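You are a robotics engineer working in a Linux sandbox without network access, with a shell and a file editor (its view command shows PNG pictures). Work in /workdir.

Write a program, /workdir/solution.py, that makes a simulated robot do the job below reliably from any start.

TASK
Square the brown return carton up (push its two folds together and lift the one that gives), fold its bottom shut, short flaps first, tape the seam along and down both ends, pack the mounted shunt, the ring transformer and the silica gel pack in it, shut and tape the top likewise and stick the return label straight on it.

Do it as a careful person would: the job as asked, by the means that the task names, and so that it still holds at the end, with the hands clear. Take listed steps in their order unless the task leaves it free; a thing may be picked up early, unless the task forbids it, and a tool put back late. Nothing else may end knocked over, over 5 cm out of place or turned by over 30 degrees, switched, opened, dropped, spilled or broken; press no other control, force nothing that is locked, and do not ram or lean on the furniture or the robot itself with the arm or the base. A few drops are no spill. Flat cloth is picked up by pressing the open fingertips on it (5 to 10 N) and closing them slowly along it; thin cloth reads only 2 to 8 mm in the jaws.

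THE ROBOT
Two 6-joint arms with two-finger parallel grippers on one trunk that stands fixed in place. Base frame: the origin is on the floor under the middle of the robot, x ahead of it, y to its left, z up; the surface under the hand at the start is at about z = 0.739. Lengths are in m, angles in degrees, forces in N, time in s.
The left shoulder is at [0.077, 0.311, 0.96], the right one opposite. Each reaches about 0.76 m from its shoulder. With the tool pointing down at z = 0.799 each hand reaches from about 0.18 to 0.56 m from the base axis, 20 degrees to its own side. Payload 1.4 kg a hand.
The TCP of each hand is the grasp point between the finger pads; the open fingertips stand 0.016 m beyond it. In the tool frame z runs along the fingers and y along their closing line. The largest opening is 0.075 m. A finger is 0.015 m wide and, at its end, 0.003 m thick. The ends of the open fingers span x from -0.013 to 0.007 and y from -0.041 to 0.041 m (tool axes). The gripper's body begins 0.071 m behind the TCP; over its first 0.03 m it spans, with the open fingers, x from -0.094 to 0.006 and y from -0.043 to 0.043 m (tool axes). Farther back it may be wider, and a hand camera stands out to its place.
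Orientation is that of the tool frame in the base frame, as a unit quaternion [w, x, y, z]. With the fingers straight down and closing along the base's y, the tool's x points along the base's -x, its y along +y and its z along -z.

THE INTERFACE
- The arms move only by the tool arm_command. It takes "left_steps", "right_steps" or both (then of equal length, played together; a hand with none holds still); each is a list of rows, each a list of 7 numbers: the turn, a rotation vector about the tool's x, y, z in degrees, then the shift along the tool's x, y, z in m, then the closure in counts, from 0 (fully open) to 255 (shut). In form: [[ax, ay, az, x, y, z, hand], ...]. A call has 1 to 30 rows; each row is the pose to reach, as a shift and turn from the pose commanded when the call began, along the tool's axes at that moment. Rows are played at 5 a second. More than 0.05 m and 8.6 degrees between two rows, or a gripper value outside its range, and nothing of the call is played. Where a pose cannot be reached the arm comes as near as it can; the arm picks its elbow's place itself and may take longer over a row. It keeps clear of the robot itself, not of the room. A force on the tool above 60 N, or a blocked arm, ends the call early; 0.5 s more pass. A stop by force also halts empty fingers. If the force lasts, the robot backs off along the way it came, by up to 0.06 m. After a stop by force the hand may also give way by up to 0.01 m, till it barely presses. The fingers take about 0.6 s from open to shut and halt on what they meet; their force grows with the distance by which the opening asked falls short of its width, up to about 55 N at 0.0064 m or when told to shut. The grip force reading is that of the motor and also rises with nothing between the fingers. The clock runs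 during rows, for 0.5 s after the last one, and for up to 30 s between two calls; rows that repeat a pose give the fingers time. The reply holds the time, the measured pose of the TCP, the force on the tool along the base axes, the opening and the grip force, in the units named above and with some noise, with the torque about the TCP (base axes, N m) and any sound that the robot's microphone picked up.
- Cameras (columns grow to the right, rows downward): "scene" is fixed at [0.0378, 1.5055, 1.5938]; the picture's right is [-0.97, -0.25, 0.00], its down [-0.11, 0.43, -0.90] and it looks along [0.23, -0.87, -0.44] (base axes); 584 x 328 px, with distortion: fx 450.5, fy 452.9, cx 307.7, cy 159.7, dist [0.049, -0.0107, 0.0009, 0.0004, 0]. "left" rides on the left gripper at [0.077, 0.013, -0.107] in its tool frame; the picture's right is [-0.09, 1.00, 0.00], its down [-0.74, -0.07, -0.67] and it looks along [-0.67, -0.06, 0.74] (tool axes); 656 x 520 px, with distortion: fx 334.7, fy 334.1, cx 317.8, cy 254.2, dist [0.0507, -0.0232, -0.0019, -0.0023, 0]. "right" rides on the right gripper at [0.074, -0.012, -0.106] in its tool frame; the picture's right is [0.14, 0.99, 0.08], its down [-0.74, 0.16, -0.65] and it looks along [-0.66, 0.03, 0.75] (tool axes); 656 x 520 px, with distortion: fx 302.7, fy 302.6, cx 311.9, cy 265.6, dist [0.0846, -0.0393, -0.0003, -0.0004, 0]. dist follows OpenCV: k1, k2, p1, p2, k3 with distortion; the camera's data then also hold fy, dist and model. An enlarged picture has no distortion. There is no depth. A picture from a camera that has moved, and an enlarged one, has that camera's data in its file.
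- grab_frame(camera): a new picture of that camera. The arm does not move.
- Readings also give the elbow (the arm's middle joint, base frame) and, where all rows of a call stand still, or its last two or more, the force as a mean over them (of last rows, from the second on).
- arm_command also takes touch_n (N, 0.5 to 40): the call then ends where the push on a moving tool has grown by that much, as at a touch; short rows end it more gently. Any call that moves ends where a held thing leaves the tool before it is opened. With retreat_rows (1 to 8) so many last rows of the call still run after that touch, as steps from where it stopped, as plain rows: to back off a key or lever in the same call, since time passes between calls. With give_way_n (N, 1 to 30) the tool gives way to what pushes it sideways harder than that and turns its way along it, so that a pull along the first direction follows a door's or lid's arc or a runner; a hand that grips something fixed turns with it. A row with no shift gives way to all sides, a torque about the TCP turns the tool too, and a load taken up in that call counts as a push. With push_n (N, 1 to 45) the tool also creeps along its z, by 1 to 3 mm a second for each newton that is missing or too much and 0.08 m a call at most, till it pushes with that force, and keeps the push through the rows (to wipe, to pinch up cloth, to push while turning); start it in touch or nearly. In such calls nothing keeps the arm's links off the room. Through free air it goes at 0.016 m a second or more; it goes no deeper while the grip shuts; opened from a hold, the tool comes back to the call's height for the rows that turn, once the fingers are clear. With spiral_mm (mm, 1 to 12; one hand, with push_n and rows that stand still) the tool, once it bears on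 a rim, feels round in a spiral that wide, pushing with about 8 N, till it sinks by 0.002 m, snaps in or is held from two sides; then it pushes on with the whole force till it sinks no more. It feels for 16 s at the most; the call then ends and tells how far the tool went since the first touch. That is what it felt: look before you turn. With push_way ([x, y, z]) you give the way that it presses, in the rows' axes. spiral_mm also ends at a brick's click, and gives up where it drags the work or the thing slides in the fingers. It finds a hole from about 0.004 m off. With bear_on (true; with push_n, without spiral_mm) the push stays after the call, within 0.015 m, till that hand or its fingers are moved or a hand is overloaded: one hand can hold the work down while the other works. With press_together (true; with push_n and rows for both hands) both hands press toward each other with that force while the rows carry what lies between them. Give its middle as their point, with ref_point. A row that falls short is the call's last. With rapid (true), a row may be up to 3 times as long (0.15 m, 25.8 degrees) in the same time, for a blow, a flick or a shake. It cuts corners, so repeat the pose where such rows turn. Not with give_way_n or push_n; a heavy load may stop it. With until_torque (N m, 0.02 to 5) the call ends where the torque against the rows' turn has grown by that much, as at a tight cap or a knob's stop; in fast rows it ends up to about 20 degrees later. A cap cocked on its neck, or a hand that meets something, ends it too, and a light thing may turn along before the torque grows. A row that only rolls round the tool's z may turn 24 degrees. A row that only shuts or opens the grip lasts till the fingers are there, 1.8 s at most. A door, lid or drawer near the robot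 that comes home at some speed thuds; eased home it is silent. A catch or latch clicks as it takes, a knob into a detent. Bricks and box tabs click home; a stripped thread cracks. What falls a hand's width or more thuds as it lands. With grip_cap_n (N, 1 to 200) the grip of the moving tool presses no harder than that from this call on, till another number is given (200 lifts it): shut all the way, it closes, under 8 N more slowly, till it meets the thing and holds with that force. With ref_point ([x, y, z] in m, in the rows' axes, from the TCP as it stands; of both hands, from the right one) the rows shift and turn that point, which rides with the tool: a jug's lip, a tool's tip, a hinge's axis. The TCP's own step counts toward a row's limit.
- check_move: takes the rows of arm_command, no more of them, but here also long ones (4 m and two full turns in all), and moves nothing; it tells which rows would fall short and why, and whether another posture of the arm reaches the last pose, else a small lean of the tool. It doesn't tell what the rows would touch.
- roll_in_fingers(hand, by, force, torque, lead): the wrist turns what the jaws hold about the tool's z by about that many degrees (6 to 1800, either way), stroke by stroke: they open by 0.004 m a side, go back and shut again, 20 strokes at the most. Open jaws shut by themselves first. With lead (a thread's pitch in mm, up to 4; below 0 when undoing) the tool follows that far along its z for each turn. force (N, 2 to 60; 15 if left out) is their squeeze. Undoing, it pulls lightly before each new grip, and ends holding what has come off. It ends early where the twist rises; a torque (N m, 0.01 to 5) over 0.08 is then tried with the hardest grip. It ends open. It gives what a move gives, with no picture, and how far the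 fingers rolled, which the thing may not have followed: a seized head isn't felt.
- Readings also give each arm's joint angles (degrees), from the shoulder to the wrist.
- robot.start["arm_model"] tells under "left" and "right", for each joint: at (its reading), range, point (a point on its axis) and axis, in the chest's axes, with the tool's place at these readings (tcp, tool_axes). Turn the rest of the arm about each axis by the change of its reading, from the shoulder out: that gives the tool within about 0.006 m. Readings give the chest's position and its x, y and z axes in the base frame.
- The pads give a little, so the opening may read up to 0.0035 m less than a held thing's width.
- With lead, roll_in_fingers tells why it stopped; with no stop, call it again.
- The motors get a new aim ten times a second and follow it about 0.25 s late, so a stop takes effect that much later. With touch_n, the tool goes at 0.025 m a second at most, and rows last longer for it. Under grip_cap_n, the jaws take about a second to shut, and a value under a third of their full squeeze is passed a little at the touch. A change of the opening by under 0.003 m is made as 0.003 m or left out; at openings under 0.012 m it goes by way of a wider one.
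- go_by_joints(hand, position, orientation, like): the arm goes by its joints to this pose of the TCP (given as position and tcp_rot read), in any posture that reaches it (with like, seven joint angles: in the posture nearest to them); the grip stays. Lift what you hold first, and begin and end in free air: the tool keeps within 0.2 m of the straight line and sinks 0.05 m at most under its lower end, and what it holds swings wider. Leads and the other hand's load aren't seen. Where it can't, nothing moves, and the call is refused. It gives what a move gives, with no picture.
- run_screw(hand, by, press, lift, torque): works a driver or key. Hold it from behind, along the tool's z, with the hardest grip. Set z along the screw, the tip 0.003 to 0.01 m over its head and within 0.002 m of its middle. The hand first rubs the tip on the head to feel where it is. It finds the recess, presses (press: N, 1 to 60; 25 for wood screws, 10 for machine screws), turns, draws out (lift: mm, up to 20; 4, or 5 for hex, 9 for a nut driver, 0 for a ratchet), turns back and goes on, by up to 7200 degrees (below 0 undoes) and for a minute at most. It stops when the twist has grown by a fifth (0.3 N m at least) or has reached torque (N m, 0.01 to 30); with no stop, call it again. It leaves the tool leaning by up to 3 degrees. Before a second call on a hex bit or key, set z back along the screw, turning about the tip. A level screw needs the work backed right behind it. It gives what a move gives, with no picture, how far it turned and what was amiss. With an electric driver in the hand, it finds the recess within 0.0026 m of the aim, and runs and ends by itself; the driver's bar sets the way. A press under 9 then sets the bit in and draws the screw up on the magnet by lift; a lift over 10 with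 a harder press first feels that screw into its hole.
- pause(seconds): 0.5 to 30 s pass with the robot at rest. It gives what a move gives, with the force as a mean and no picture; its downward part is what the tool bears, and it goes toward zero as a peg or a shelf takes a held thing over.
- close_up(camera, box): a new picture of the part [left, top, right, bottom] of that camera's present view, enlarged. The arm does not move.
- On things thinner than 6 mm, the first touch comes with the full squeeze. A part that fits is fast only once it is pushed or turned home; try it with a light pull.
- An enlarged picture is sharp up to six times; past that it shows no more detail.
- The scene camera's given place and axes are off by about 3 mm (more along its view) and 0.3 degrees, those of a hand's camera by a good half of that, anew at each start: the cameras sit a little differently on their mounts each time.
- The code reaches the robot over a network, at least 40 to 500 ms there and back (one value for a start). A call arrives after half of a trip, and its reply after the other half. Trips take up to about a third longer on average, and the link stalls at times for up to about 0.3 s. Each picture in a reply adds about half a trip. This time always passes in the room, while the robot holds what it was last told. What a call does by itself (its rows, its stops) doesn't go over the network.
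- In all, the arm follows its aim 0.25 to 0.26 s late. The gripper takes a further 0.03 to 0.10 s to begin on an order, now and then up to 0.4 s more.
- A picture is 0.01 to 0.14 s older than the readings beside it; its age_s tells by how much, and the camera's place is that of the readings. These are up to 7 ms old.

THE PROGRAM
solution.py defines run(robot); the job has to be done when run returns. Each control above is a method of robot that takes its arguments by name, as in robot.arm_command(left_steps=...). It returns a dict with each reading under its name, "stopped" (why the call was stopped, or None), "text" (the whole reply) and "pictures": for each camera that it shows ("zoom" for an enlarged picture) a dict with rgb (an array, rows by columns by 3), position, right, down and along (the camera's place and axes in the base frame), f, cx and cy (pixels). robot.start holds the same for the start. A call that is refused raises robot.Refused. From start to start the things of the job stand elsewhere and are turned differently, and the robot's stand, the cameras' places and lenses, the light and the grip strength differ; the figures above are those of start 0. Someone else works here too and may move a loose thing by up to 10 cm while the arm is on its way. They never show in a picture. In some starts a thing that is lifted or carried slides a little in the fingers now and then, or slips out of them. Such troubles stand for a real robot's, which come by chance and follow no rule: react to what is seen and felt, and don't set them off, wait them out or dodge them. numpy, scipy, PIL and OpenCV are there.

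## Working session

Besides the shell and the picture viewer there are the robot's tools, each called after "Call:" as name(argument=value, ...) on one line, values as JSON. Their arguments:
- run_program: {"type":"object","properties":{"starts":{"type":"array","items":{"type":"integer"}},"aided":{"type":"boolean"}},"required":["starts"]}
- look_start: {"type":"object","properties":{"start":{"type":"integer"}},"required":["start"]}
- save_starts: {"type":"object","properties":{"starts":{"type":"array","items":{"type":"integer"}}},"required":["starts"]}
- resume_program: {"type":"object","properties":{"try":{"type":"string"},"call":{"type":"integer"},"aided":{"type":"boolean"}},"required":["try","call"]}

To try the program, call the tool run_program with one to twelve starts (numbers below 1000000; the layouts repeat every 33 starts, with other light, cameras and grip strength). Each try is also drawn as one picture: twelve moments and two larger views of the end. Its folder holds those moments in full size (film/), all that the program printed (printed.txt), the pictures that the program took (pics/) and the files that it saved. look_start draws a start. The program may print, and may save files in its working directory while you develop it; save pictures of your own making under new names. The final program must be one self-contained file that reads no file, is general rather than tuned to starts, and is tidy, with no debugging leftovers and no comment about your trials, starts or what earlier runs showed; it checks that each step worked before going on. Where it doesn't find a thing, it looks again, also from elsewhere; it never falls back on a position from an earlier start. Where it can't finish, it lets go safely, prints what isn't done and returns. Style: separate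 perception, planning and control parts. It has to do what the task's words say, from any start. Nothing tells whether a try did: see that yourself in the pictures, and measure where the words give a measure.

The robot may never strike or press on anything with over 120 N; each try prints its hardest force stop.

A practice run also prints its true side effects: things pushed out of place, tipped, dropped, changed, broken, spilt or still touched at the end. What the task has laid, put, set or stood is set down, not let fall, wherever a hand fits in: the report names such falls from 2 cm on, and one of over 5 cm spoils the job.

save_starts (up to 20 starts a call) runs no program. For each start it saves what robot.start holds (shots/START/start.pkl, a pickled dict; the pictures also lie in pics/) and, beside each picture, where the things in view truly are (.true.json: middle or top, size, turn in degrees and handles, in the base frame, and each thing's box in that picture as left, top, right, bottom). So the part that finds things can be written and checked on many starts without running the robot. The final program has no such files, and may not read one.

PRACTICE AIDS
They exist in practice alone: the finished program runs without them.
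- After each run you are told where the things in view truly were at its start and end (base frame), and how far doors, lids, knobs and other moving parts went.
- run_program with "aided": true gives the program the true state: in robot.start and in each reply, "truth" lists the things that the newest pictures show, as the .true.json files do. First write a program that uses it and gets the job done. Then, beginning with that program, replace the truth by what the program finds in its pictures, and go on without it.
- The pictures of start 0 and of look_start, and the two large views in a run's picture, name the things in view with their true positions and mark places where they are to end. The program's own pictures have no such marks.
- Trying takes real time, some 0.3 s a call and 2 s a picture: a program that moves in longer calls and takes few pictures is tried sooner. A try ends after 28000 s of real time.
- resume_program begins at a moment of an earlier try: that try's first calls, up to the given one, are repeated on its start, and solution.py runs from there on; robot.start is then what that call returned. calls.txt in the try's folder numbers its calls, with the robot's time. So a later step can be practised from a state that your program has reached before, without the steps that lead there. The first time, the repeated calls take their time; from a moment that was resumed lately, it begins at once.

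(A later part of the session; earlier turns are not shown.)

```bash
cd /workdir && ls -la src dev old && wc -l src/* && cat src/a_geometry.py
```

```text
dev:
total 788
drwxr-xr-x  2 agent agent   4096 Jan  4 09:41 .
drwxr-xr-x 10 agent agent   4096 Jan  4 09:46 ..
-rw-r--r--  1 agent agent    877 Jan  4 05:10 an1.py
-rw-r--r--  1 agent agent    681 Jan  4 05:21 an2.py
-rwxr-xr-x  1 agent agent    109 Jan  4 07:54 b.sh
-rwxr-xr-x  1 agent agent    148 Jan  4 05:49 build.sh
-rw-r--r--  1 agent agent  78668 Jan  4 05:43 cal.pkl
-rw-r--r--  1 agent agent   1996 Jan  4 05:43 cal.py
-rw-r--r--  1 agent agent   3026 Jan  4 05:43 cal2.py
-rw-r--r--  1 agent agent   1640 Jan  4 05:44 cal3.py
-rw-r--r--  1 agent agent   2294 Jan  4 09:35 d.py
-rw-r--r--  1 agent agent   2734 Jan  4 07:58 dry.py
-rw-r--r--  1 agent agent   1099 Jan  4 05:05 dv.py
-rw-r--r--  1 agent agent   1361 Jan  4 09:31 e1.py
-rw-r--r--  1 agent agent   1283 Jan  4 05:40 e2.py
-rw-r--r--  1 agent agent  25555 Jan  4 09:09 hooks.py
-rw-r--r--  1 agent agent    824 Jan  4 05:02 kin0.py
-rw-r--r--  1 agent agent  11591 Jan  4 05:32 lib0.py
-rw-r--r--  1 agent agent 578511 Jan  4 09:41 m.png
-rw-r--r--  1 agent agent    666 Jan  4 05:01 mont.py
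-rw-r--r--  1 agent agent    430 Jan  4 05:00 montage.py
-rwxr-xr-x  1 agent agent    241 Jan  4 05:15 show.sh
-rw-r--r--  1 agent agent    579 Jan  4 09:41 t.py
-rw-r--r--  1 agent agent    240 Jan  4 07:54 tail.py
-rw-r--r--  1 agent agent   1587 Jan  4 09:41 tfind.py
-rw-r--r--  1 agent agent    559 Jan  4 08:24 up.py
-rw-r--r--  1 agent agent   8577 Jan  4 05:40 vis.py

old:
total 52
drwxr-xr-x  3 agent agent  4096 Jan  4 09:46 .
drwxr-xr-x 10 agent agent  4096 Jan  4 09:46 ..
-rw-r--r--  1 agent agent  2294 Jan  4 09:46 d.py
-rw-r--r--  1 agent agent  2734 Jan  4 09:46 dry.py
-rw-r--r--  1 agent agent 25555 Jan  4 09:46 hooks.py
drwxr-xr-x  2 agent agent  4096 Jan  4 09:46 src_061
-rw-r--r--  1 agent agent   240 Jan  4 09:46 tail.py

src:
total 108
drwxr-xr-x  2 agent agent  4096 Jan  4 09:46 .
drwxr-xr-x 10 agent agent  4096 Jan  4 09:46 ..
-rw-r--r--  1 agent agent  5787 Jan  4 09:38 a_geometry.py
-rw-r--r--  1 agent agent 12147 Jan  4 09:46 b_models.py
-rw-r--r--  1 agent agent 13362 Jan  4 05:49 c_vision.py
-rw-r--r--  1 agent agent 15225 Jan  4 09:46 d_finding.py
-rw-r--r--  1 agent agent  6519 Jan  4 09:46 e_planning.py
-rw-r--r--  1 agent agent 22545 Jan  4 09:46 f_plans.py
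-rw-r--r--  1 agent agent 12956 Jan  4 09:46 g_control.py
  187 src/a_geometry.py
  254 src/b_models.py
  253 src/c_vision.py
  280 src/d_finding.py
  122 src/e_planning.py
  397 src/f_plans.py
  266 src/g_control.py
 1759 total
import itertools
import re

import cv2
import numpy as np
from scipy.optimize import least_squares, minimize
from scipy.spatial.transform import Rotation

# ======================================================================== geometry

X, Y, Z = np.eye(3)
HANDS = ('left', 'right')
OTHER = {'left': 'right', 'right': 'left'}
SIDE = {'left': 1, 'right': -1}


class Failure(Exception):
    """A step that did not work."""


def norm(v):
    return np.linalg.norm(v, axis=-1)


def unit(v):
    v = np.asarray(v, float)
    return v / (norm(v)[..., None] + 1e-12)


def cosd(a):
    return np.cos(np.radians(a))


def sind(a):
    return np.sin(np.radians(a))


def wrap(a, period=360.0):
    return (a + period / 2) % period - period / 2


def heading(v):
    return np.degrees(np.arctan2(v[1], v[0]))


def rot(axis, degrees):
    """Rotation matrices about one axis, for one angle or an array of them."""
    x, y, z = unit(axis)
    k = np.array([[0, -z, y], [z, 0, -x], [-y, x, 0]])
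    a = np.radians(degrees)[..., None, None]
    return np.eye(3) + np.sin(a) * k + (1 - np.cos(a)) * (k @ k)


def turn_matrix(degrees):
    return Rotation.from_rotvec(np.radians(degrees)).as_matrix()


def turn_vector(R):
    return np.degrees(Rotation.from_matrix(R).as_rotvec())


def frame(z, x=None, y=None):
    """Axes with the given z and with x (or y) as near as possible to the given one."""
    z = unit(z)
    if x is None:
        x = np.cross(y, z)
    x = unit(x - z * (z @ x))
    return np.column_stack([x, np.cross(z, x), z])


def corners(low, high):
    return np.array(list(itertools.product(*zip(low, high))), float)


def grid(*values):
    """Every combination of the given values, as one array for each."""
    return [g.ravel().astype(float) for g in np.meshgrid(*values, indexing='ij')]


def vectors(x, y, z):
    return np.stack(np.broadcast_arrays(x, y, z), -1).astype(float)


def apply(R, v):
    return (R @ np.asarray(v, float)[..., None])[..., 0]


class Pose:
    """A place and three axes, or an array of them."""

    def __init__(self, p=np.zeros(3), R=np.eye(3)):
        shape = np.broadcast_shapes(np.shape(p)[:-1], np.shape(R)[:-2])
        self.p, self.R = np.broadcast_to(p, shape + (3,)).astype(float), np.broadcast_to(R, shape + (3, 3)).astype(float)

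    @staticmethod
    def row(poses):
        """These poses one after another, along a new last index."""
        return Pose(np.stack(np.broadcast_arrays(*[t.p for t in poses]), -2),
                    np.stack(np.broadcast_arrays(*[t.R for t in poses]), -3))

    def __getitem__(self, index):
        return Pose(self.p[index], self.R[index])

    def __len__(self):
        return len(self.p)

    def __call__(self, points):
        return self.p + (np.asarray(points, float) @ self.R.T if self.R.ndim == 2 else apply(self.R, points))

    def __mul__(self, other):
        return Pose(self(other.p), self.R @ other.R)

    def __add__(self, shift):
        return Pose(self.p + shift, self.R)

    def __sub__(self, shift):
        return Pose(self.p - shift, self.R)

    def local(self, points):
        return (np.asarray(points, float) - self.p) @ self.R

    def inverse(self):
        back = np.swapaxes(self.R, -1, -2)
        return Pose(-apply(back, self.p), back)

    def turned(self, R, about):
        return Pose(about + apply(R, self.p - about), R @ self.R)

    def towards(self, other, share):
        return Pose(self.p + np.multiply.outer(share, other.p - self.p),
                    self.R @ turn_matrix(np.multiply.outer(share, turn_vector(self.R.T @ other.R))))

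    def angle_to(self, other):
        return norm(turn_vector(self.R.T @ other.R))


class Boxes:
    """Oriented boxes: centres, axes and half sizes."""

    def __init__(self, centres=(), axes=(), halves=()):
        self.C, self.H = np.reshape(centres, (-1, 3)), np.reshape(halves, (-1, 3))
        self.R = np.reshape(axes, (-1, 3, 3))

    @staticmethod
    def between(low, high):
        return Boxes(np.add(low, high) / 2, np.eye(3), np.subtract(high, low) / 2)

    def __add__(self, other):
        return Boxes(*(np.concatenate(pair) for pair in ((self.C, other.C), (self.R, other.R), (self.H, other.H))))

    def __getitem__(self, index):
        return Boxes(self.C[index], self.R[index], self.H[index])

    def __len__(self):
        return len(self.C)

    def at(self, pose):
        return Boxes(pose(self.C), pose.R @ self.R, self.H)

    def points(self, index, local):
        """Places given by box number and by coordinates from -1 to 1."""
        return self.C[index] + np.einsum('nij,nj->ni', self.R[index], local * self.H[index])

    def corners(self):
        return self.C[:, None] + (corners(-np.ones(3), np.ones(3)) * self.H[:, None]) @ self.R.transpose(0, 2, 1)

    def distance(self, points):
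        """Signed distance of points from the nearest box."""
        best = np.full(points.shape[:-1], np.inf)
        for c, R, h in zip(self.C, self.R, self.H):
            d = np.abs((points - c) @ R) - h
            best = np.minimum(best, norm(np.maximum(d, 0)) + np.minimum(d.max(-1), 0))
        return best

    def cast(self, origin, rays):
        """First hit of each ray: its length, the box, the axis of the face and the face's normal."""
        o = np.einsum('bi,bij->bj', origin - self.C, self.R)
        d = np.einsum('ni,bij->nbj', rays, self.R)
        d = np.where(np.abs(d) < 1e-9, 1e-9, d)
        enter, leave = (-np.sign(d) * self.H - o) / d, (np.sign(d) * self.H - o) / d
        t = enter.max(2)
        t = np.where((t < leave.min(2)) & (t > 0), t, np.inf)
        box, n = t.argmin(1), np.arange(len(rays))
        axis = enter[n, box].argmax(1)
        return t[n, box], box, axis, self.R[box, :, axis] * -np.sign(d[n, box, axis])[:, None]
```

```bash
cd /workdir && cat src/b_models.py
```

```text
# ======================================================================== models of the arms and of the carton

JOINT_LOW = np.array([-148, -88, 16, -88, 2, -118.0])
JOINT_HIGH = np.array([173, 118, 175, 88, 178, 118.0])
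JOINT_STIFFNESS = np.array([80, 80, 80, 10, 10, 10.0])
UPPER_ARM, FOREARM, WRIST_LINK = 0.264, np.array([0.245, 0, 0.06]), 0.074
WRIST_TO_TCP = np.array([0.044, 0, 0.1663])
FULL_OPENING = 0.075
TIP = np.array([-0.0015, 0, 0.016])


def arm_base(hand):
    return np.array([0.06, 0.3 * SIDE[hand], 0.96])


def forward(hand, q):
    """TCP, tool axes, and a point and an axis of each joint, for joint angles (..., 6)."""
    s, q = SIDE[hand], np.asarray(q, float)
    R1 = rot(Z, -s * q[..., 0])
    shoulder = arm_base(hand) + 0.02 * R1[..., 0]
    R2 = R1 @ rot(Y, q[..., 1])
    elbow = shoulder + UPPER_ARM * R2[..., 2]
    R3 = R2 @ rot(Y, q[..., 2] - 90)
    wrist = elbow + R3 @ FOREARM
    R4 = R3 @ rot(Y, q[..., 3])
    centre = wrist + WRIST_LINK * R4[..., 0]
    R = R4 @ rot(Z, s * (q[..., 4] - 90)) @ rot(X, -s * q[..., 5]) @ rot(Y, 90.0)
    points = np.stack([shoulder - 0.02 * R1[..., 0], shoulder, elbow, wrist, centre, centre], -2)
    axes = np.stack([-s * R1[..., 2], R1[..., 1], R1[..., 1], R1[..., 1], s * R4[..., 2], -s * R[..., 2]], -2)
    return centre + R @ WRIST_TO_TCP, R, points, axes


def inverse(hand, p, R):
    """Joint angles for tool poses; a pose out of reach gets an elbow angle below its range."""
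    s, z = SIDE[hand], R[..., 2]
    w = p - R @ WRIST_TO_TCP - arm_base(hand)
    a = np.arctan2(w[..., 1], w[..., 0])
    out = np.stack([np.cos(a), np.sin(a), 0 * a], -1)
    across = np.cross(Z, out)
    yaw = np.arcsin(np.clip((z * across).sum(-1), -1, 1))
    pitch = wrap(np.arctan2(-z[..., 2], (z * out).sum(-1)) - 1, 2 * np.pi) + 1
    link = np.cos(pitch)[..., None] * out - np.sin(pitch)[..., None] * Z
    w = w - WRIST_LINK * link
    r, h = (w * out).sum(-1) - 0.02, w[..., 2]
    l1, l2, d = UPPER_ARM, norm(FOREARM), np.hypot(r, h)
    shoulder = np.degrees(np.arctan2(r, h) - np.arccos(np.clip((l1 * l1 + d * d - l2 * l2) / (2 * l1 * d), -1, 1)))
    elbow = 180 - np.degrees(np.arccos(np.clip((l1 * l1 + l2 * l2 - d * d) / (2 * l1 * l2), -1, 1))
                             - np.arctan2(FOREARM[2], FOREARM[0]))
    level = np.cross(across, link)
    roll = np.arctan2((np.cross(level, R[..., 0]) * z).sum(-1), (level * R[..., 0]).sum(-1))
    return np.stack([-s * np.degrees(a), shoulder, elbow - 500 * np.maximum(0, d - l1 - l2),
                     np.degrees(pitch) - shoulder - elbow + 90, 90 + s * np.degrees(yaw), -s * np.degrees(roll)], -1)


def joint_margin(q):
    """Degrees left to the nearest end of a joint's useful range."""
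    return np.minimum(q - JOINT_LOW - [0, 0, 12, 0, 6, 0], JOINT_HIGH - [0, 0, 0, 0, 6, 0] - q).min(-1)


class ArmModel:
    """Where the tool and its camera truly are for given readings.

    The parameters are joint zeros (6), shift (3) and tilt (2) of the arm's base, the wrist's sag (1),
    and shift (3) and turn (3) of the camera on its bracket."""

    SPREAD = np.array([1, 1, 1, 2, 2.5, 3, .007, .005, .005, .25, .25, .35, .002, .002, .003, .2, .2, .2])
    MEAN = 0.4 * np.eye(18)[11]

    def __init__(self, hand, mount):
        self.hand, self.mount, self.x = hand, mount, self.MEAN.copy()

    def _errors(self, q):
        pitch = q[..., 1] + q[..., 2] + q[..., 3] - 90
        return self.x[:6] + (self.x[11] * cosd(pitch) * (0.76 + 0.48 * sind(q[..., 4])))[..., None] * np.eye(6)[3]

    def _base(self):
        base = arm_base(self.hand)
        return Pose().turned(turn_matrix([*self.x[9:11], 0]), base) + self.x[6:9]

    def chain(self, q):
        base = self._base()
        p, R, points, axes = forward(self.hand, q + self._errors(q))
        return base(p), base.R @ R, base(points), axes @ base.R.T

    def tool(self, q):
        return Pose(*self.chain(q)[:2])

    def as_read(self):
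        """The arm as the robot itself takes it to be."""
        model = ArmModel(self.hand, self.mount)
        model.x = 0 * self.x
        return model

    def camera_mount(self):
        return self.mount * Pose(self.x[12:15], turn_matrix(self.x[15:18]))

    def joints(self, poses):
        """Readings at which the tool truly has these poses."""
        read = self._base().inverse() * (poses if isinstance(poses, Pose) else Pose.row(poses))
        q = inverse(self.hand, read.p, read.R)
        return q - self._errors(q)


FINGER_HULL = np.array([[.006, 0, .016], [-.009, 0, .016], [.006, .003, .016], [-.009, .003, .016], [.006, .012, -.02],
                        [-.04, .012, -.02], [-.055, 0, -.035], [.006, .026, -.052], [-.098, .026, -.054],
                        [-.098, 0, -.054], [.006, 0, -.07], [.006, .026, -.07], [-.098, 0, -.07], [-.098, .026, -.07]])
FINGER_BALLS = np.array([[.002, .0015, .013, .003], [-.005, .0015, .013, .003], [.001, .003, .002, .005],
                         [-.015, .003, .002, .005], [-.001, .005, -.014, .007], [-.018, .005, -.014, .007],
                         [-.031, .004, -.016, .006], [-.004, .009, -.035, .011], [-.025, .009, -.035, .011],
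                         [-.046, .007, -.037, .009], [-.007, .013, -.058, .014], [-.033, .013, -.058, .014],
                         [-.058, .013, -.058, .014], [-.084, .011, -.062, .013]])
BODY_BALLS = np.array([[x, y, -.079, .014] for x in (-.007, -.032, -.057, -.082) for y in (-.032, 0, .032)]
                      + [[-.044, 0, -z, .033] for z in (.11, .14, .17)]
                      + [[0, 0, -.135, .011], [.025, 0, -.13, .011], [.05, 0, -.125, .013], [.085, 0, -.12, .026]])


def gripper_hulls(opening):
    """Convex parts of the gripper in the tool frame."""
    fingers = [(FINGER_HULL + Y * opening / 2) * [1, s, 1] for s in (-1, 1)]
    return fingers + [corners([-.098, -.05, -.09], [.008, .05, -.062]), corners([-.08, -.04, -.19], [-.01, .04, -.085])]


def gripper_balls(opening):
    """Balls (x, y, z, radius) that fill the gripper, in the tool frame."""
    fingers = [(FINGER_BALLS + [0, opening / 2, 0, 0]) * [1, s, 1, 1] for s in (-1, 1)]
    return np.vstack(fingers + [BODY_BALLS])


def arm_balls(model, q, tool_balls):
    """Centres and radii of balls that fill the tool and the arm, for joint angles (..., 6)."""
    p, R, points, axes = model.chain(q)
    shoulder, elbow, wrist, centre = (points[..., k, :] for k in (1, 2, 3, 4))
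    up = SIDE[model.hand] * axes[..., 4, :]
    links = [centre + 0.048 * up, centre, wrist, (wrist + centre) / 2 + 0.03 * up, elbow, (shoulder + elbow) / 2]
    links += [elbow + share * (wrist - elbow) for share in (0.25, 0.5, 0.75)]
    radii = [.04, .037, .042, .035, .05, .045, .05, .045, .042]
    centres = np.concatenate([p[..., None, :] + tool_balls[:, :3] @ np.swapaxes(R, -1, -2), np.stack(links, -2)], -2)
    return centres, np.concatenate([tool_balls[:, 3], radii])


LENGTH, WIDTH, FLAP, CARD = 0.22, 0.15, 0.076, 0.004
HALF_HEIGHT = (0.0556, 0.0517)
FLAP_INSET = (0.002, 0.004)


def carton_panels(opening, flaps=np.zeros(8)):
    """The carton's panels about the middle of its front wall, with y toward the top.

    Walls 0-3 (front, right, back, left), their bottom flaps 4-7 and their top flaps 8-11."""
    parts, hinge = [None] * 12, np.array([-LENGTH / 2, 0, CARD / 2])
    for k, (angle, length) in enumerate(((0, LENGTH), (opening, WIDTH), (180, LENGTH), (180 + opening, WIDTH))):
        R, half = rot(Y, -float(angle)), HALF_HEIGHT[k % 2]
        centre = hinge + R @ [length / 2, 0, -CARD / 2]
        hinge = hinge + length * R[:, 0]
        parts[k] = centre, R, [length / 2, half, CARD / 2]
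        for end, s in enumerate((-1, 1)):
            F = R @ rot(X, s * float(flaps[4 * end + k]))
            parts[4 + 4 * end + k] = (centre + s * half * Y + s * FLAP / 2 * F[:, 1], F,
                                      [length / 2 - FLAP_INSET[k % 2], FLAP / 2, CARD / 2])
    return Boxes(*zip(*parts))


BOTTOM, TOP = 0, 1


class Carton:
    """The pose of the carton's front wall, how far its walls are opened, and the angles of its flaps."""

    def __init__(self, pose, opening=2.0, flaps=np.zeros(8)):
        self.pose, self.opening, self.flaps = pose, opening, np.array(flaps, float)
        self.panels = carton_panels(opening, flaps).at(pose)
        self.middle = self.panels.C[:4].mean(0)
        self.upper_end = None if abs(pose.R[2, 1]) < 0.7 else int(pose.R[2, 1] > 0)

    def moved(self, motion):
        return Carton(motion * self.pose, self.opening, self.flaps)

    def slide(self, place, turn):
        """The level motion that turns the carton and brings its middle over a place."""
        return Pose().turned(rot(Z, turn), self.middle) + (place - self.middle) * [1, 1, 0]

    def resting(self, table):
        return self.moved(Pose((table - self.panels.corners()[..., 2].min()) * Z))

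    def folded(self, sides, angle):
        """The same with these flaps of the upper end at another angle."""
        flaps = self.flaps.copy()
        flaps[4 * self.upper_end + np.array(sides)] = angle
        return Carton(self.pose, self.opening, flaps)

    def upper_flaps(self):
        return self.flaps[4 * self.upper_end:][:4]

    def outward(self, side):
        return -self.panels.R[side, :, 2]

    def side(self, way, among=range(4)):
        return max(among, key=lambda k: self.outward(k) @ way)

    def lid(self, yaw):
        """The middle of the upper end, with x along the seam as near as possible to a heading."""
        x = self.pose.R[:, 0] * np.sign(cosd(heading(self.pose.R[:, 0]) - yaw))
        return Pose(self.middle + HALF_HEIGHT[0] * Z, frame(Z, x=x))


SHUNT, RING, SILICA, GUN, LABEL = 'mounted shunt', 'ring transformer', 'silica gel pack', 'tape gun', 'return label'
GOODS = (SHUNT, RING, SILICA)
ROLLER = np.array([.1415, -.0505, 0])


def ring_of_balls(x, y, z, radius, ball):
    return [[x + radius * cosd(a), y + radius * sind(a), z, ball] for a in range(0, 360, 60)]


class Build:
    """A kind of loose thing: its boxes and balls, its weight, and where, how wide and how hard it is gripped."""

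    def __init__(self, hand, boxes, balls=(), weight=0.0, spot=np.zeros(3), width=0.0, squeeze=200, turns=(0,)):
        self.hand, self.boxes, self.balls = hand, sum((Boxes.between(*b) for b in boxes), Boxes()), np.reshape(balls, (-1, 4))
        self.weight, self.spot, self.width, self.squeeze, self.turns = weight, np.array(spot), width, squeeze, turns


BUILDS = {
    SHUNT: Build('left', [([-.0625, -.018, 0], [.0625, .018, .031])], [[x, 0, .016, .019] for x in np.linspace(-.048, .048, 5)],
                 2.0, [0, 0, .006], .036, 40),
    RING: Build('left', [([-.028, -.028, 0], [.028, .044, .036])], ring_of_balls(0, 0, .018, .01, .02) + [[0, .028, .018, .02]],
                1.5, [0, 0, .008], .056, 30, (-40, -20, 0, 20, 40)),
    SILICA: Build('left', [([-.0425, -.026, 0], [.0425, .026, .028])],
                  [[x, y, .014, .016] for x in (-.028, 0, .028) for y in (-.012, .012)], 0.5, [0, 0, .008], .052, 6),
    GUN: Build('right', [([-.154, -.029, -.022], [-.02, -.006, .022]), ([-.02, -.046, -.029], [.088, .062, .029]),
                         ([.088, -.063, -.029], [.154, -.02, .027])],
               [[x, -.0175, 0, .024] for x in (-.135, -.1, -.065, -.03)] + ring_of_balls(.034, .008, 0, .028, .031)
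               + [[.105, -.04, 0, .027], [.135, -.045, 0, .027]], 4.2, [-.05, -.0175, -.0115], .022),
    LABEL: Build('right', [([-.06, -.04, -.075], [.06, .085, 0]), ([-.038, -.057, -.004], [.038, -.04, 0])])}


class Thing:
    """A loose thing as it was last seen or put. `grip` is the tool's pose on it while it is held."""

    def __init__(self, name, pose, scale=1.0):
        self.name, self.build, self.hand = name, BUILDS[name], BUILDS[name].hand
        self.pose, self.home, self.scale, self.grip = pose, pose, scale, None

    def boxes(self):
        boxes = self.build.boxes
        return Boxes(boxes.C * self.scale, boxes.R, boxes.H * self.scale).at(self.pose)

    def balls(self):
        return self.build.balls * self.scale

    def width(self):
        return self.build.width * self.scale
```

```bash
cd /workdir && cat src/c_vision.py
```

```text
# ======================================================================== perception: pictures and edge fitting


class View:
    """A picture with its camera. `free` marks the pixels that the robot does not hide."""

    def __init__(self, camera, picture, pose, joints=None):
        self.camera, self.rgb, self.pose, self.joints = camera, picture['rgb'], pose, joints
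        self.f = np.array([picture['f'], picture.get('fy', picture['f'])])
        self.c = np.array([picture['cx'], picture['cy']])
        self.dist = np.array(picture.get('dist', np.zeros(5)), float)
        self.free = np.ones(self.rgb.shape[:2], np.uint8)
        log = np.log(cv2.GaussianBlur(self.rgb.astype(np.float32), (0, 0), 0.8) + 6)
        self.colour = np.dstack([log[..., :2].mean(2), log[..., 0] - log[..., 1], log[..., 1] - log[..., 2]])
        self.grey = self.tint = self.card = None

    def _pixels(self, d):
        z = np.maximum(d[..., 2], 1e-3)
        x, y = np.clip(d[..., 0] / z, -3, 3), np.clip(d[..., 1] / z, -3, 3)
        k1, k2, p1, p2, k3 = self.dist
        r2 = np.minimum(x * x + y * y, 2.2)
        k = 1 + r2 * (k1 + r2 * (k2 + r2 * k3))
        return self.c + self.f * np.stack([x * k + 2 * p1 * x * y + p2 * (r2 + 2 * x * x),
                                           y * k + p1 * (r2 + 2 * y * y) + 2 * p2 * x * y], -1)

    def project(self, points):
        return self._pixels(self.pose.local(points))

    def depth(self, points):
        return self.pose.local(points)[..., 2]

    def rays(self, pixels):
        pixels = np.asarray(pixels, float)
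        d = np.concatenate([(pixels - self.c) / self.f, np.ones(pixels.shape[:-1] + (1,))], -1)
        for _ in range(4):
            d[..., :2] += (pixels - self._pixels(d)) / self.f
        return d @ self.pose.R.T

    def on_plane(self, pixels, height):
        d = self.rays(pixels)
        return self.pose.p + d * ((height - self.pose.p[2]) / np.minimum(d[..., 2], -1e-3))[..., None]

    def hide(self, points, grow=4):
        """Mark the convex hull of these points as hidden."""
        points = points[self.depth(points) > 0.01]
        if len(points) > 2:
            hull = cv2.convexHull(self.project(points).astype(np.int32))
            cv2.fillConvexPoly(self.free, hull, 0)
            cv2.polylines(self.free, [hull], True, 0, 2 * grow)

    def hide_balls(self, centres, radii):
        for pixel, depth, radius in zip(self.project(centres), self.depth(centres), radii):
            if depth > radius:
                cv2.circle(self.free, tuple(int(c) for c in pixel), int(self.f[0] * (radius + 0.008) / depth), 0, -1)

    @staticmethod
    def sample(image, pixels):
        shape = pixels.shape[:-1]
        grid = pixels.reshape(-1, shape[-1], 2).astype(np.float32)
        values = cv2.remap(image, grid[..., 0], grid[..., 1], cv2.INTER_LINEAR, borderMode=cv2.BORDER_CONSTANT)
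        return values.reshape(shape + image.shape[2:])

    def sees(self, points):
        return (self.depth(points) > 0.03) & (self.sample(self.free, self.project(points)) > 0)

    def balance(self, grey=None, tint=None):
        """Find the hue of the table and of the card, unless they are given, and how like card each pixel is."""
        colours = self.colour[self.free > 0][::7]
        hues = colours[colours[:, 0] > np.percentile(colours[:, 0], 35), 1:]
        if grey is None:
            counts, a, b = np.histogram2d(*hues.T, bins=40, range=[[-.3, .3]] * 2)
            i, j = np.unravel_index(cv2.GaussianBlur(counts, (0, 0), 1.5).argmax(), counts.shape)
            grey = np.array([a[i], b[j]]) + 0.0075
        if tint is None:
            brown = hues[np.all((hues - grey > [.1, .15]) & (hues - grey < [.3, .45]), 1)] - grey
            tint = np.median(brown, 0) if len(brown) > 100 else np.array([.19, .29])
        self.grey, self.tint = grey, tint
        hue = self.colour[..., 1:] - grey
        along, off = hue @ tint / (tint @ tint), np.abs(hue @ [tint[1], -tint[0]]) / norm(tint)
        self.card = (ramp(along, .4, .7) * ramp(along, 1.9, 1.6) * ramp(off, .16, .1)).astype(np.float32)


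def ramp(value, zero, one):
    return np.clip((value - zero) / (one - zero), 0, 1)


AGAINST_ROOM, AGAINST_CUT, AGAINST_CARD = range(3)


def visible_rims(view, panels, spacing=7):
    """Visible points on the rims of the panels' broad faces.

    Gives each point's panel, its place on that, its pixel, the outward normal and what lies beyond it."""
    index, local, along, inward = [], [], [], []
    for b, (c, R, h) in enumerate(zip(panels.C, panels.R, panels.H)):
        to_camera = view.pose.p - c
        for axis, s in itertools.product((0, 1), (-1, 1)):
            n = int(np.clip(2 * h[axis] * view.f[0] / norm(to_camera) / spacing, 3, 30))
            place = np.zeros((n, 3))
            place[:, axis] = (np.arange(n) + 0.5) / n * 1.9 - 0.95
            place[:, 1 - axis], place[:, 2] = s, np.sign(to_camera @ R[:, 2])
            index += [b] * n
            local.append(place)
            along += [R[:, axis]] * n
            inward += [-s * R[:, 1 - axis]] * n
    index, local = np.array(index), np.vstack(local)
    points = panels.points(index, local)
    pixels = view.project(points)
    normal = unit(view.project(points + 1e-3 * np.array(along)) - pixels) @ [[0, 1], [-1, 0]]
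    normal *= -np.sign(((view.project(points + 1e-3 * np.array(inward)) - pixels) * normal).sum(1))[:, None]
    keep = view.sees(points)
    index, local, pixels, normal, points = (a[keep] for a in (index, local, pixels, normal, points))
    if not keep.any():
        return index, local, pixels, normal, index
    t_in, panel, axis_in, face_in = panels.cast(view.pose.p, view.rays(pixels - 2 * normal))
    t_out, _, axis_out, face_out = panels.cast(view.pose.p, view.rays(pixels + 1.2 * normal))
    flush = (axis_out == 2) & ((face_in * face_out).sum(1) > 0.94) & (np.abs(t_out - view.depth(points)) < 0.008)
    keep = np.isfinite(t_in) & (panel == index) & (axis_in == 2) & ~flush
    beyond = np.where(np.isinf(t_out), AGAINST_ROOM, np.where(axis_out != 2, AGAINST_CUT, AGAINST_CARD))
    return tuple(a[keep] for a in (index, local, pixels, normal, beyond))


def rim_scores(view, pixels, normal, beyond, reach):
    """How much the picture looks like the expected rim, for each point and each offset along its normal."""
    steps = np.arange(-reach - 3, reach + 4.0)
    sideways = np.array([-2, 0, 2.0])[:, None, None] * (normal @ [[0, 1], [-1, 0]])[:, None, None]
    grid = pixels[:, None, None] + steps[:, None] * normal[:, None, None] + sideways
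    colour, card = view.sample(view.colour, grid).mean(1), view.sample(view.card, grid).mean(1)
    free = view.sample(view.free, grid).min(1) > 0
    change = colour[:, 4:-2] - colour[:, 2:-4]
    light, hue = change[..., 0], np.maximum(-change[..., 1] - change[..., 2], 0)
    strength = np.choose(beyond[:, None], [np.hypot(1.5 * hue, 0.5 * light) * (1 - 0.8 * card[:, 6:]),
                                           np.maximum(-light, 0) + 0.7 * hue, 1.5 * np.abs(light)])
    score = np.minimum(card[:, 1:-5], card[:, :-6]) * strength / (strength + 0.12)
    return np.where(free[:, :-6] & free[:, 6:], score, 0.15)


def best_offsets(slopes, scores, start, rng):
    """The step, in spreads, that brings the most points onto their rims: a narrowing random search."""
    size, reach = slopes.shape[1], scores.shape[1] // 2
    steps, rows = np.arange(-reach, reach + 1.0), np.arange(len(slopes))
    cov = np.linalg.inv(np.eye(size) + slopes.T @ slopes / len(slopes) / (0.5 * reach) ** 2)
    best = mean = np.zeros(size)
    for k in range(14):
        blur = np.exp(-0.5 * ((steps[:, None] - steps) / max(0.8, 0.22 * reach * 0.78 ** k)) ** 2)
        smooth = np.pad(scores ** 2 @ (blur / blur.sum(0) ** 0.7), ((0, 0), (1, 1)))
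        tries = np.vstack([best, mean, rng.multivariate_normal(mean, cov, 400, method='cholesky')])
        offsets = np.clip(np.rint(tries @ slopes.T + reach + 1), 0, 2 * reach + 2).astype(int)
        top = tries[np.argsort(0.5 * ((tries + start) ** 2).sum(1) - smooth[rows, offsets].sum(1))[:40]]
        best, mean, cov = top[0], top[:20].mean(0), 0.6 * np.cov(top.T).reshape(size, size) + 0.35 * cov
    return best


class Fit:
    """Parameters that bring a model's rims onto the edges in some pictures.

    model(x) gives the panels for each view. `share` is the part of the `count` rim points that found an edge."""

    def __init__(self, views, model, spread, reaches=(30, 10, 4), seed=0):
        spread, rng = np.asarray(spread, float), np.random.default_rng(seed)
        size = len(spread)
        self.x, self.cov, self.share, self.count = np.zeros(size), np.diag(spread ** 2), 0.0, 0
        for stage, reach in enumerate(reaches + (3,)):
            panels, nudged = model(self.x), [model(self.x + 0.01 * spread * e) for e in np.eye(size)]
            slopes, scores = [], []
            for k, view in enumerate(views):
                index, local, pixels, normal, beyond = visible_rims(view, panels[k])
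                if len(index):
                    moved = np.array([view.project(m[k].points(index, local)) for m in nudged])
                    slopes.append(100 * ((moved - pixels) * normal).sum(2).T)
                    scores.append(rim_scores(view, pixels, normal, beyond, reach))
            if not slopes:
                self.share, self.count = 0.0, 0
                return
            slopes, scores, start = np.vstack(slopes), np.vstack(scores), self.x / spread
            step = best_offsets(slopes, scores, start, rng) if stage < len(reaches) else np.zeros(size)
            steps = np.arange(-reach, reach + 1.0)
            for _ in range(5):
                near = scores ** 3 * np.exp(-0.5 * ((steps - (slopes @ step)[:, None]) / 1.5) ** 2)
                total = near.sum(1)
                target, weight = near @ steps / (total + 1e-9), 0.5 * total / (total + 0.1)
                information = slopes.T @ (slopes * weight[:, None]) + np.eye(size)
                step = np.linalg.solve(information, slopes.T @ (weight * target) - start)
            self.x = self.x + step * spread
            self.cov = np.linalg.inv(information) * np.outer(spread, spread)
            self.share, self.count = float((weight > 0.25).mean()), len(slopes)


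def nudge(x, about):
    """The motion by x[:3] with a turn of x[3:6] degrees about a point."""
    return Pose(np.zeros(3)).turned(turn_matrix(x[3:6]), about) + x[:3]


class Calibration:
    """The errors of both arms and of the scene camera, found from pictures of the flat carton."""

    SCENE_SPREAD = np.array([.003, .003, .006, .3, .3, .3])
    JITTER = np.diag(np.array([.001] * 3 + [.17] * 3) ** 2)

    def __init__(self, start):
        self.arms = {h: ArmModel(h, read_pose(start, h).inverse() * camera_pose(start['pictures'][h])) for h in HANDS}
        self.scene_given, self.scene_error = camera_pose(start['pictures']['scene']), np.zeros(6)
        self.sightings = []

    def camera(self, name, joints=None):
        if name == 'scene':
            return self.scene_given * Pose(self.scene_error[:3], turn_matrix(self.scene_error[3:]))
        return self.arms[name].tool(joints) * self.arms[name].camera_mount()

    def sight(self, view, carton, spread, reaches):
        """Measure where the camera is against the flat carton. Tells whether that worked."""
        flat = carton_panels(2).at(carton)
        fits = [Fit([view], lambda x: [flat.at(nudge(x, view.pose.p))], spread, reaches, seed) for seed in range(2)]
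        fit = max(fits, key=lambda f: f.share * f.count)
        if fit.share < 0.7 or fit.count < 40:
            return False
        seen = nudge(fit.x, view.pose.p) * carton
        weight = np.linalg.cholesky(np.linalg.inv(2 * fit.cov + self.JITTER)).T @ np.kron(np.eye(2), seen.R)
        self.sightings.append((view.camera, view.joints, seen.inverse() * view.pose, weight))
        return True

    def solve(self, carton):
        """Fit all errors and the carton's place. Gives that place and the misfit of each sighting."""
        spread = np.concatenate([ArmModel.SPREAD, ArmModel.SPREAD, self.SCENE_SPREAD, [.1, .1, .02, 20]])
        mean = np.concatenate([ArmModel.MEAN, ArmModel.MEAN, np.zeros(10)])

        def unpack(z):
            x = mean + z * spread
            self.arms['left'].x, self.arms['right'].x, self.scene_error = x[:18], x[18:36], x[36:42]
            return Pose(carton.p + x[42:45], rot(Z, x[45]) @ carton.R)

        def misfits(z):
            to_carton, rows = unpack(z).inverse(), []
            for name, joints, seen, weight in self.sightings:
                expected = to_carton * self.camera(name, joints)
                rows.append(weight @ np.concatenate([expected.p - seen.p, turn_vector(expected.R @ seen.R.T)]))
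            return np.array(rows)

        z = least_squares(lambda z: np.concatenate([misfits(z).ravel(), z]), np.zeros(len(spread)), max_nfev=4).x
        misfit = norm(misfits(z))
        return unpack(z), misfit


def read_pose(reply, hand):
    w, x, y, z = reply[hand + '_tcp_rot']
    return Pose(reply[hand + '_position'], Rotation.from_quat([x, y, z, w]).as_matrix())


def camera_pose(picture):
    axes = np.column_stack([picture['right'], picture['down'], picture['along']])
    return Pose(picture['position'], Rotation.from_matrix(axes).as_matrix())
```

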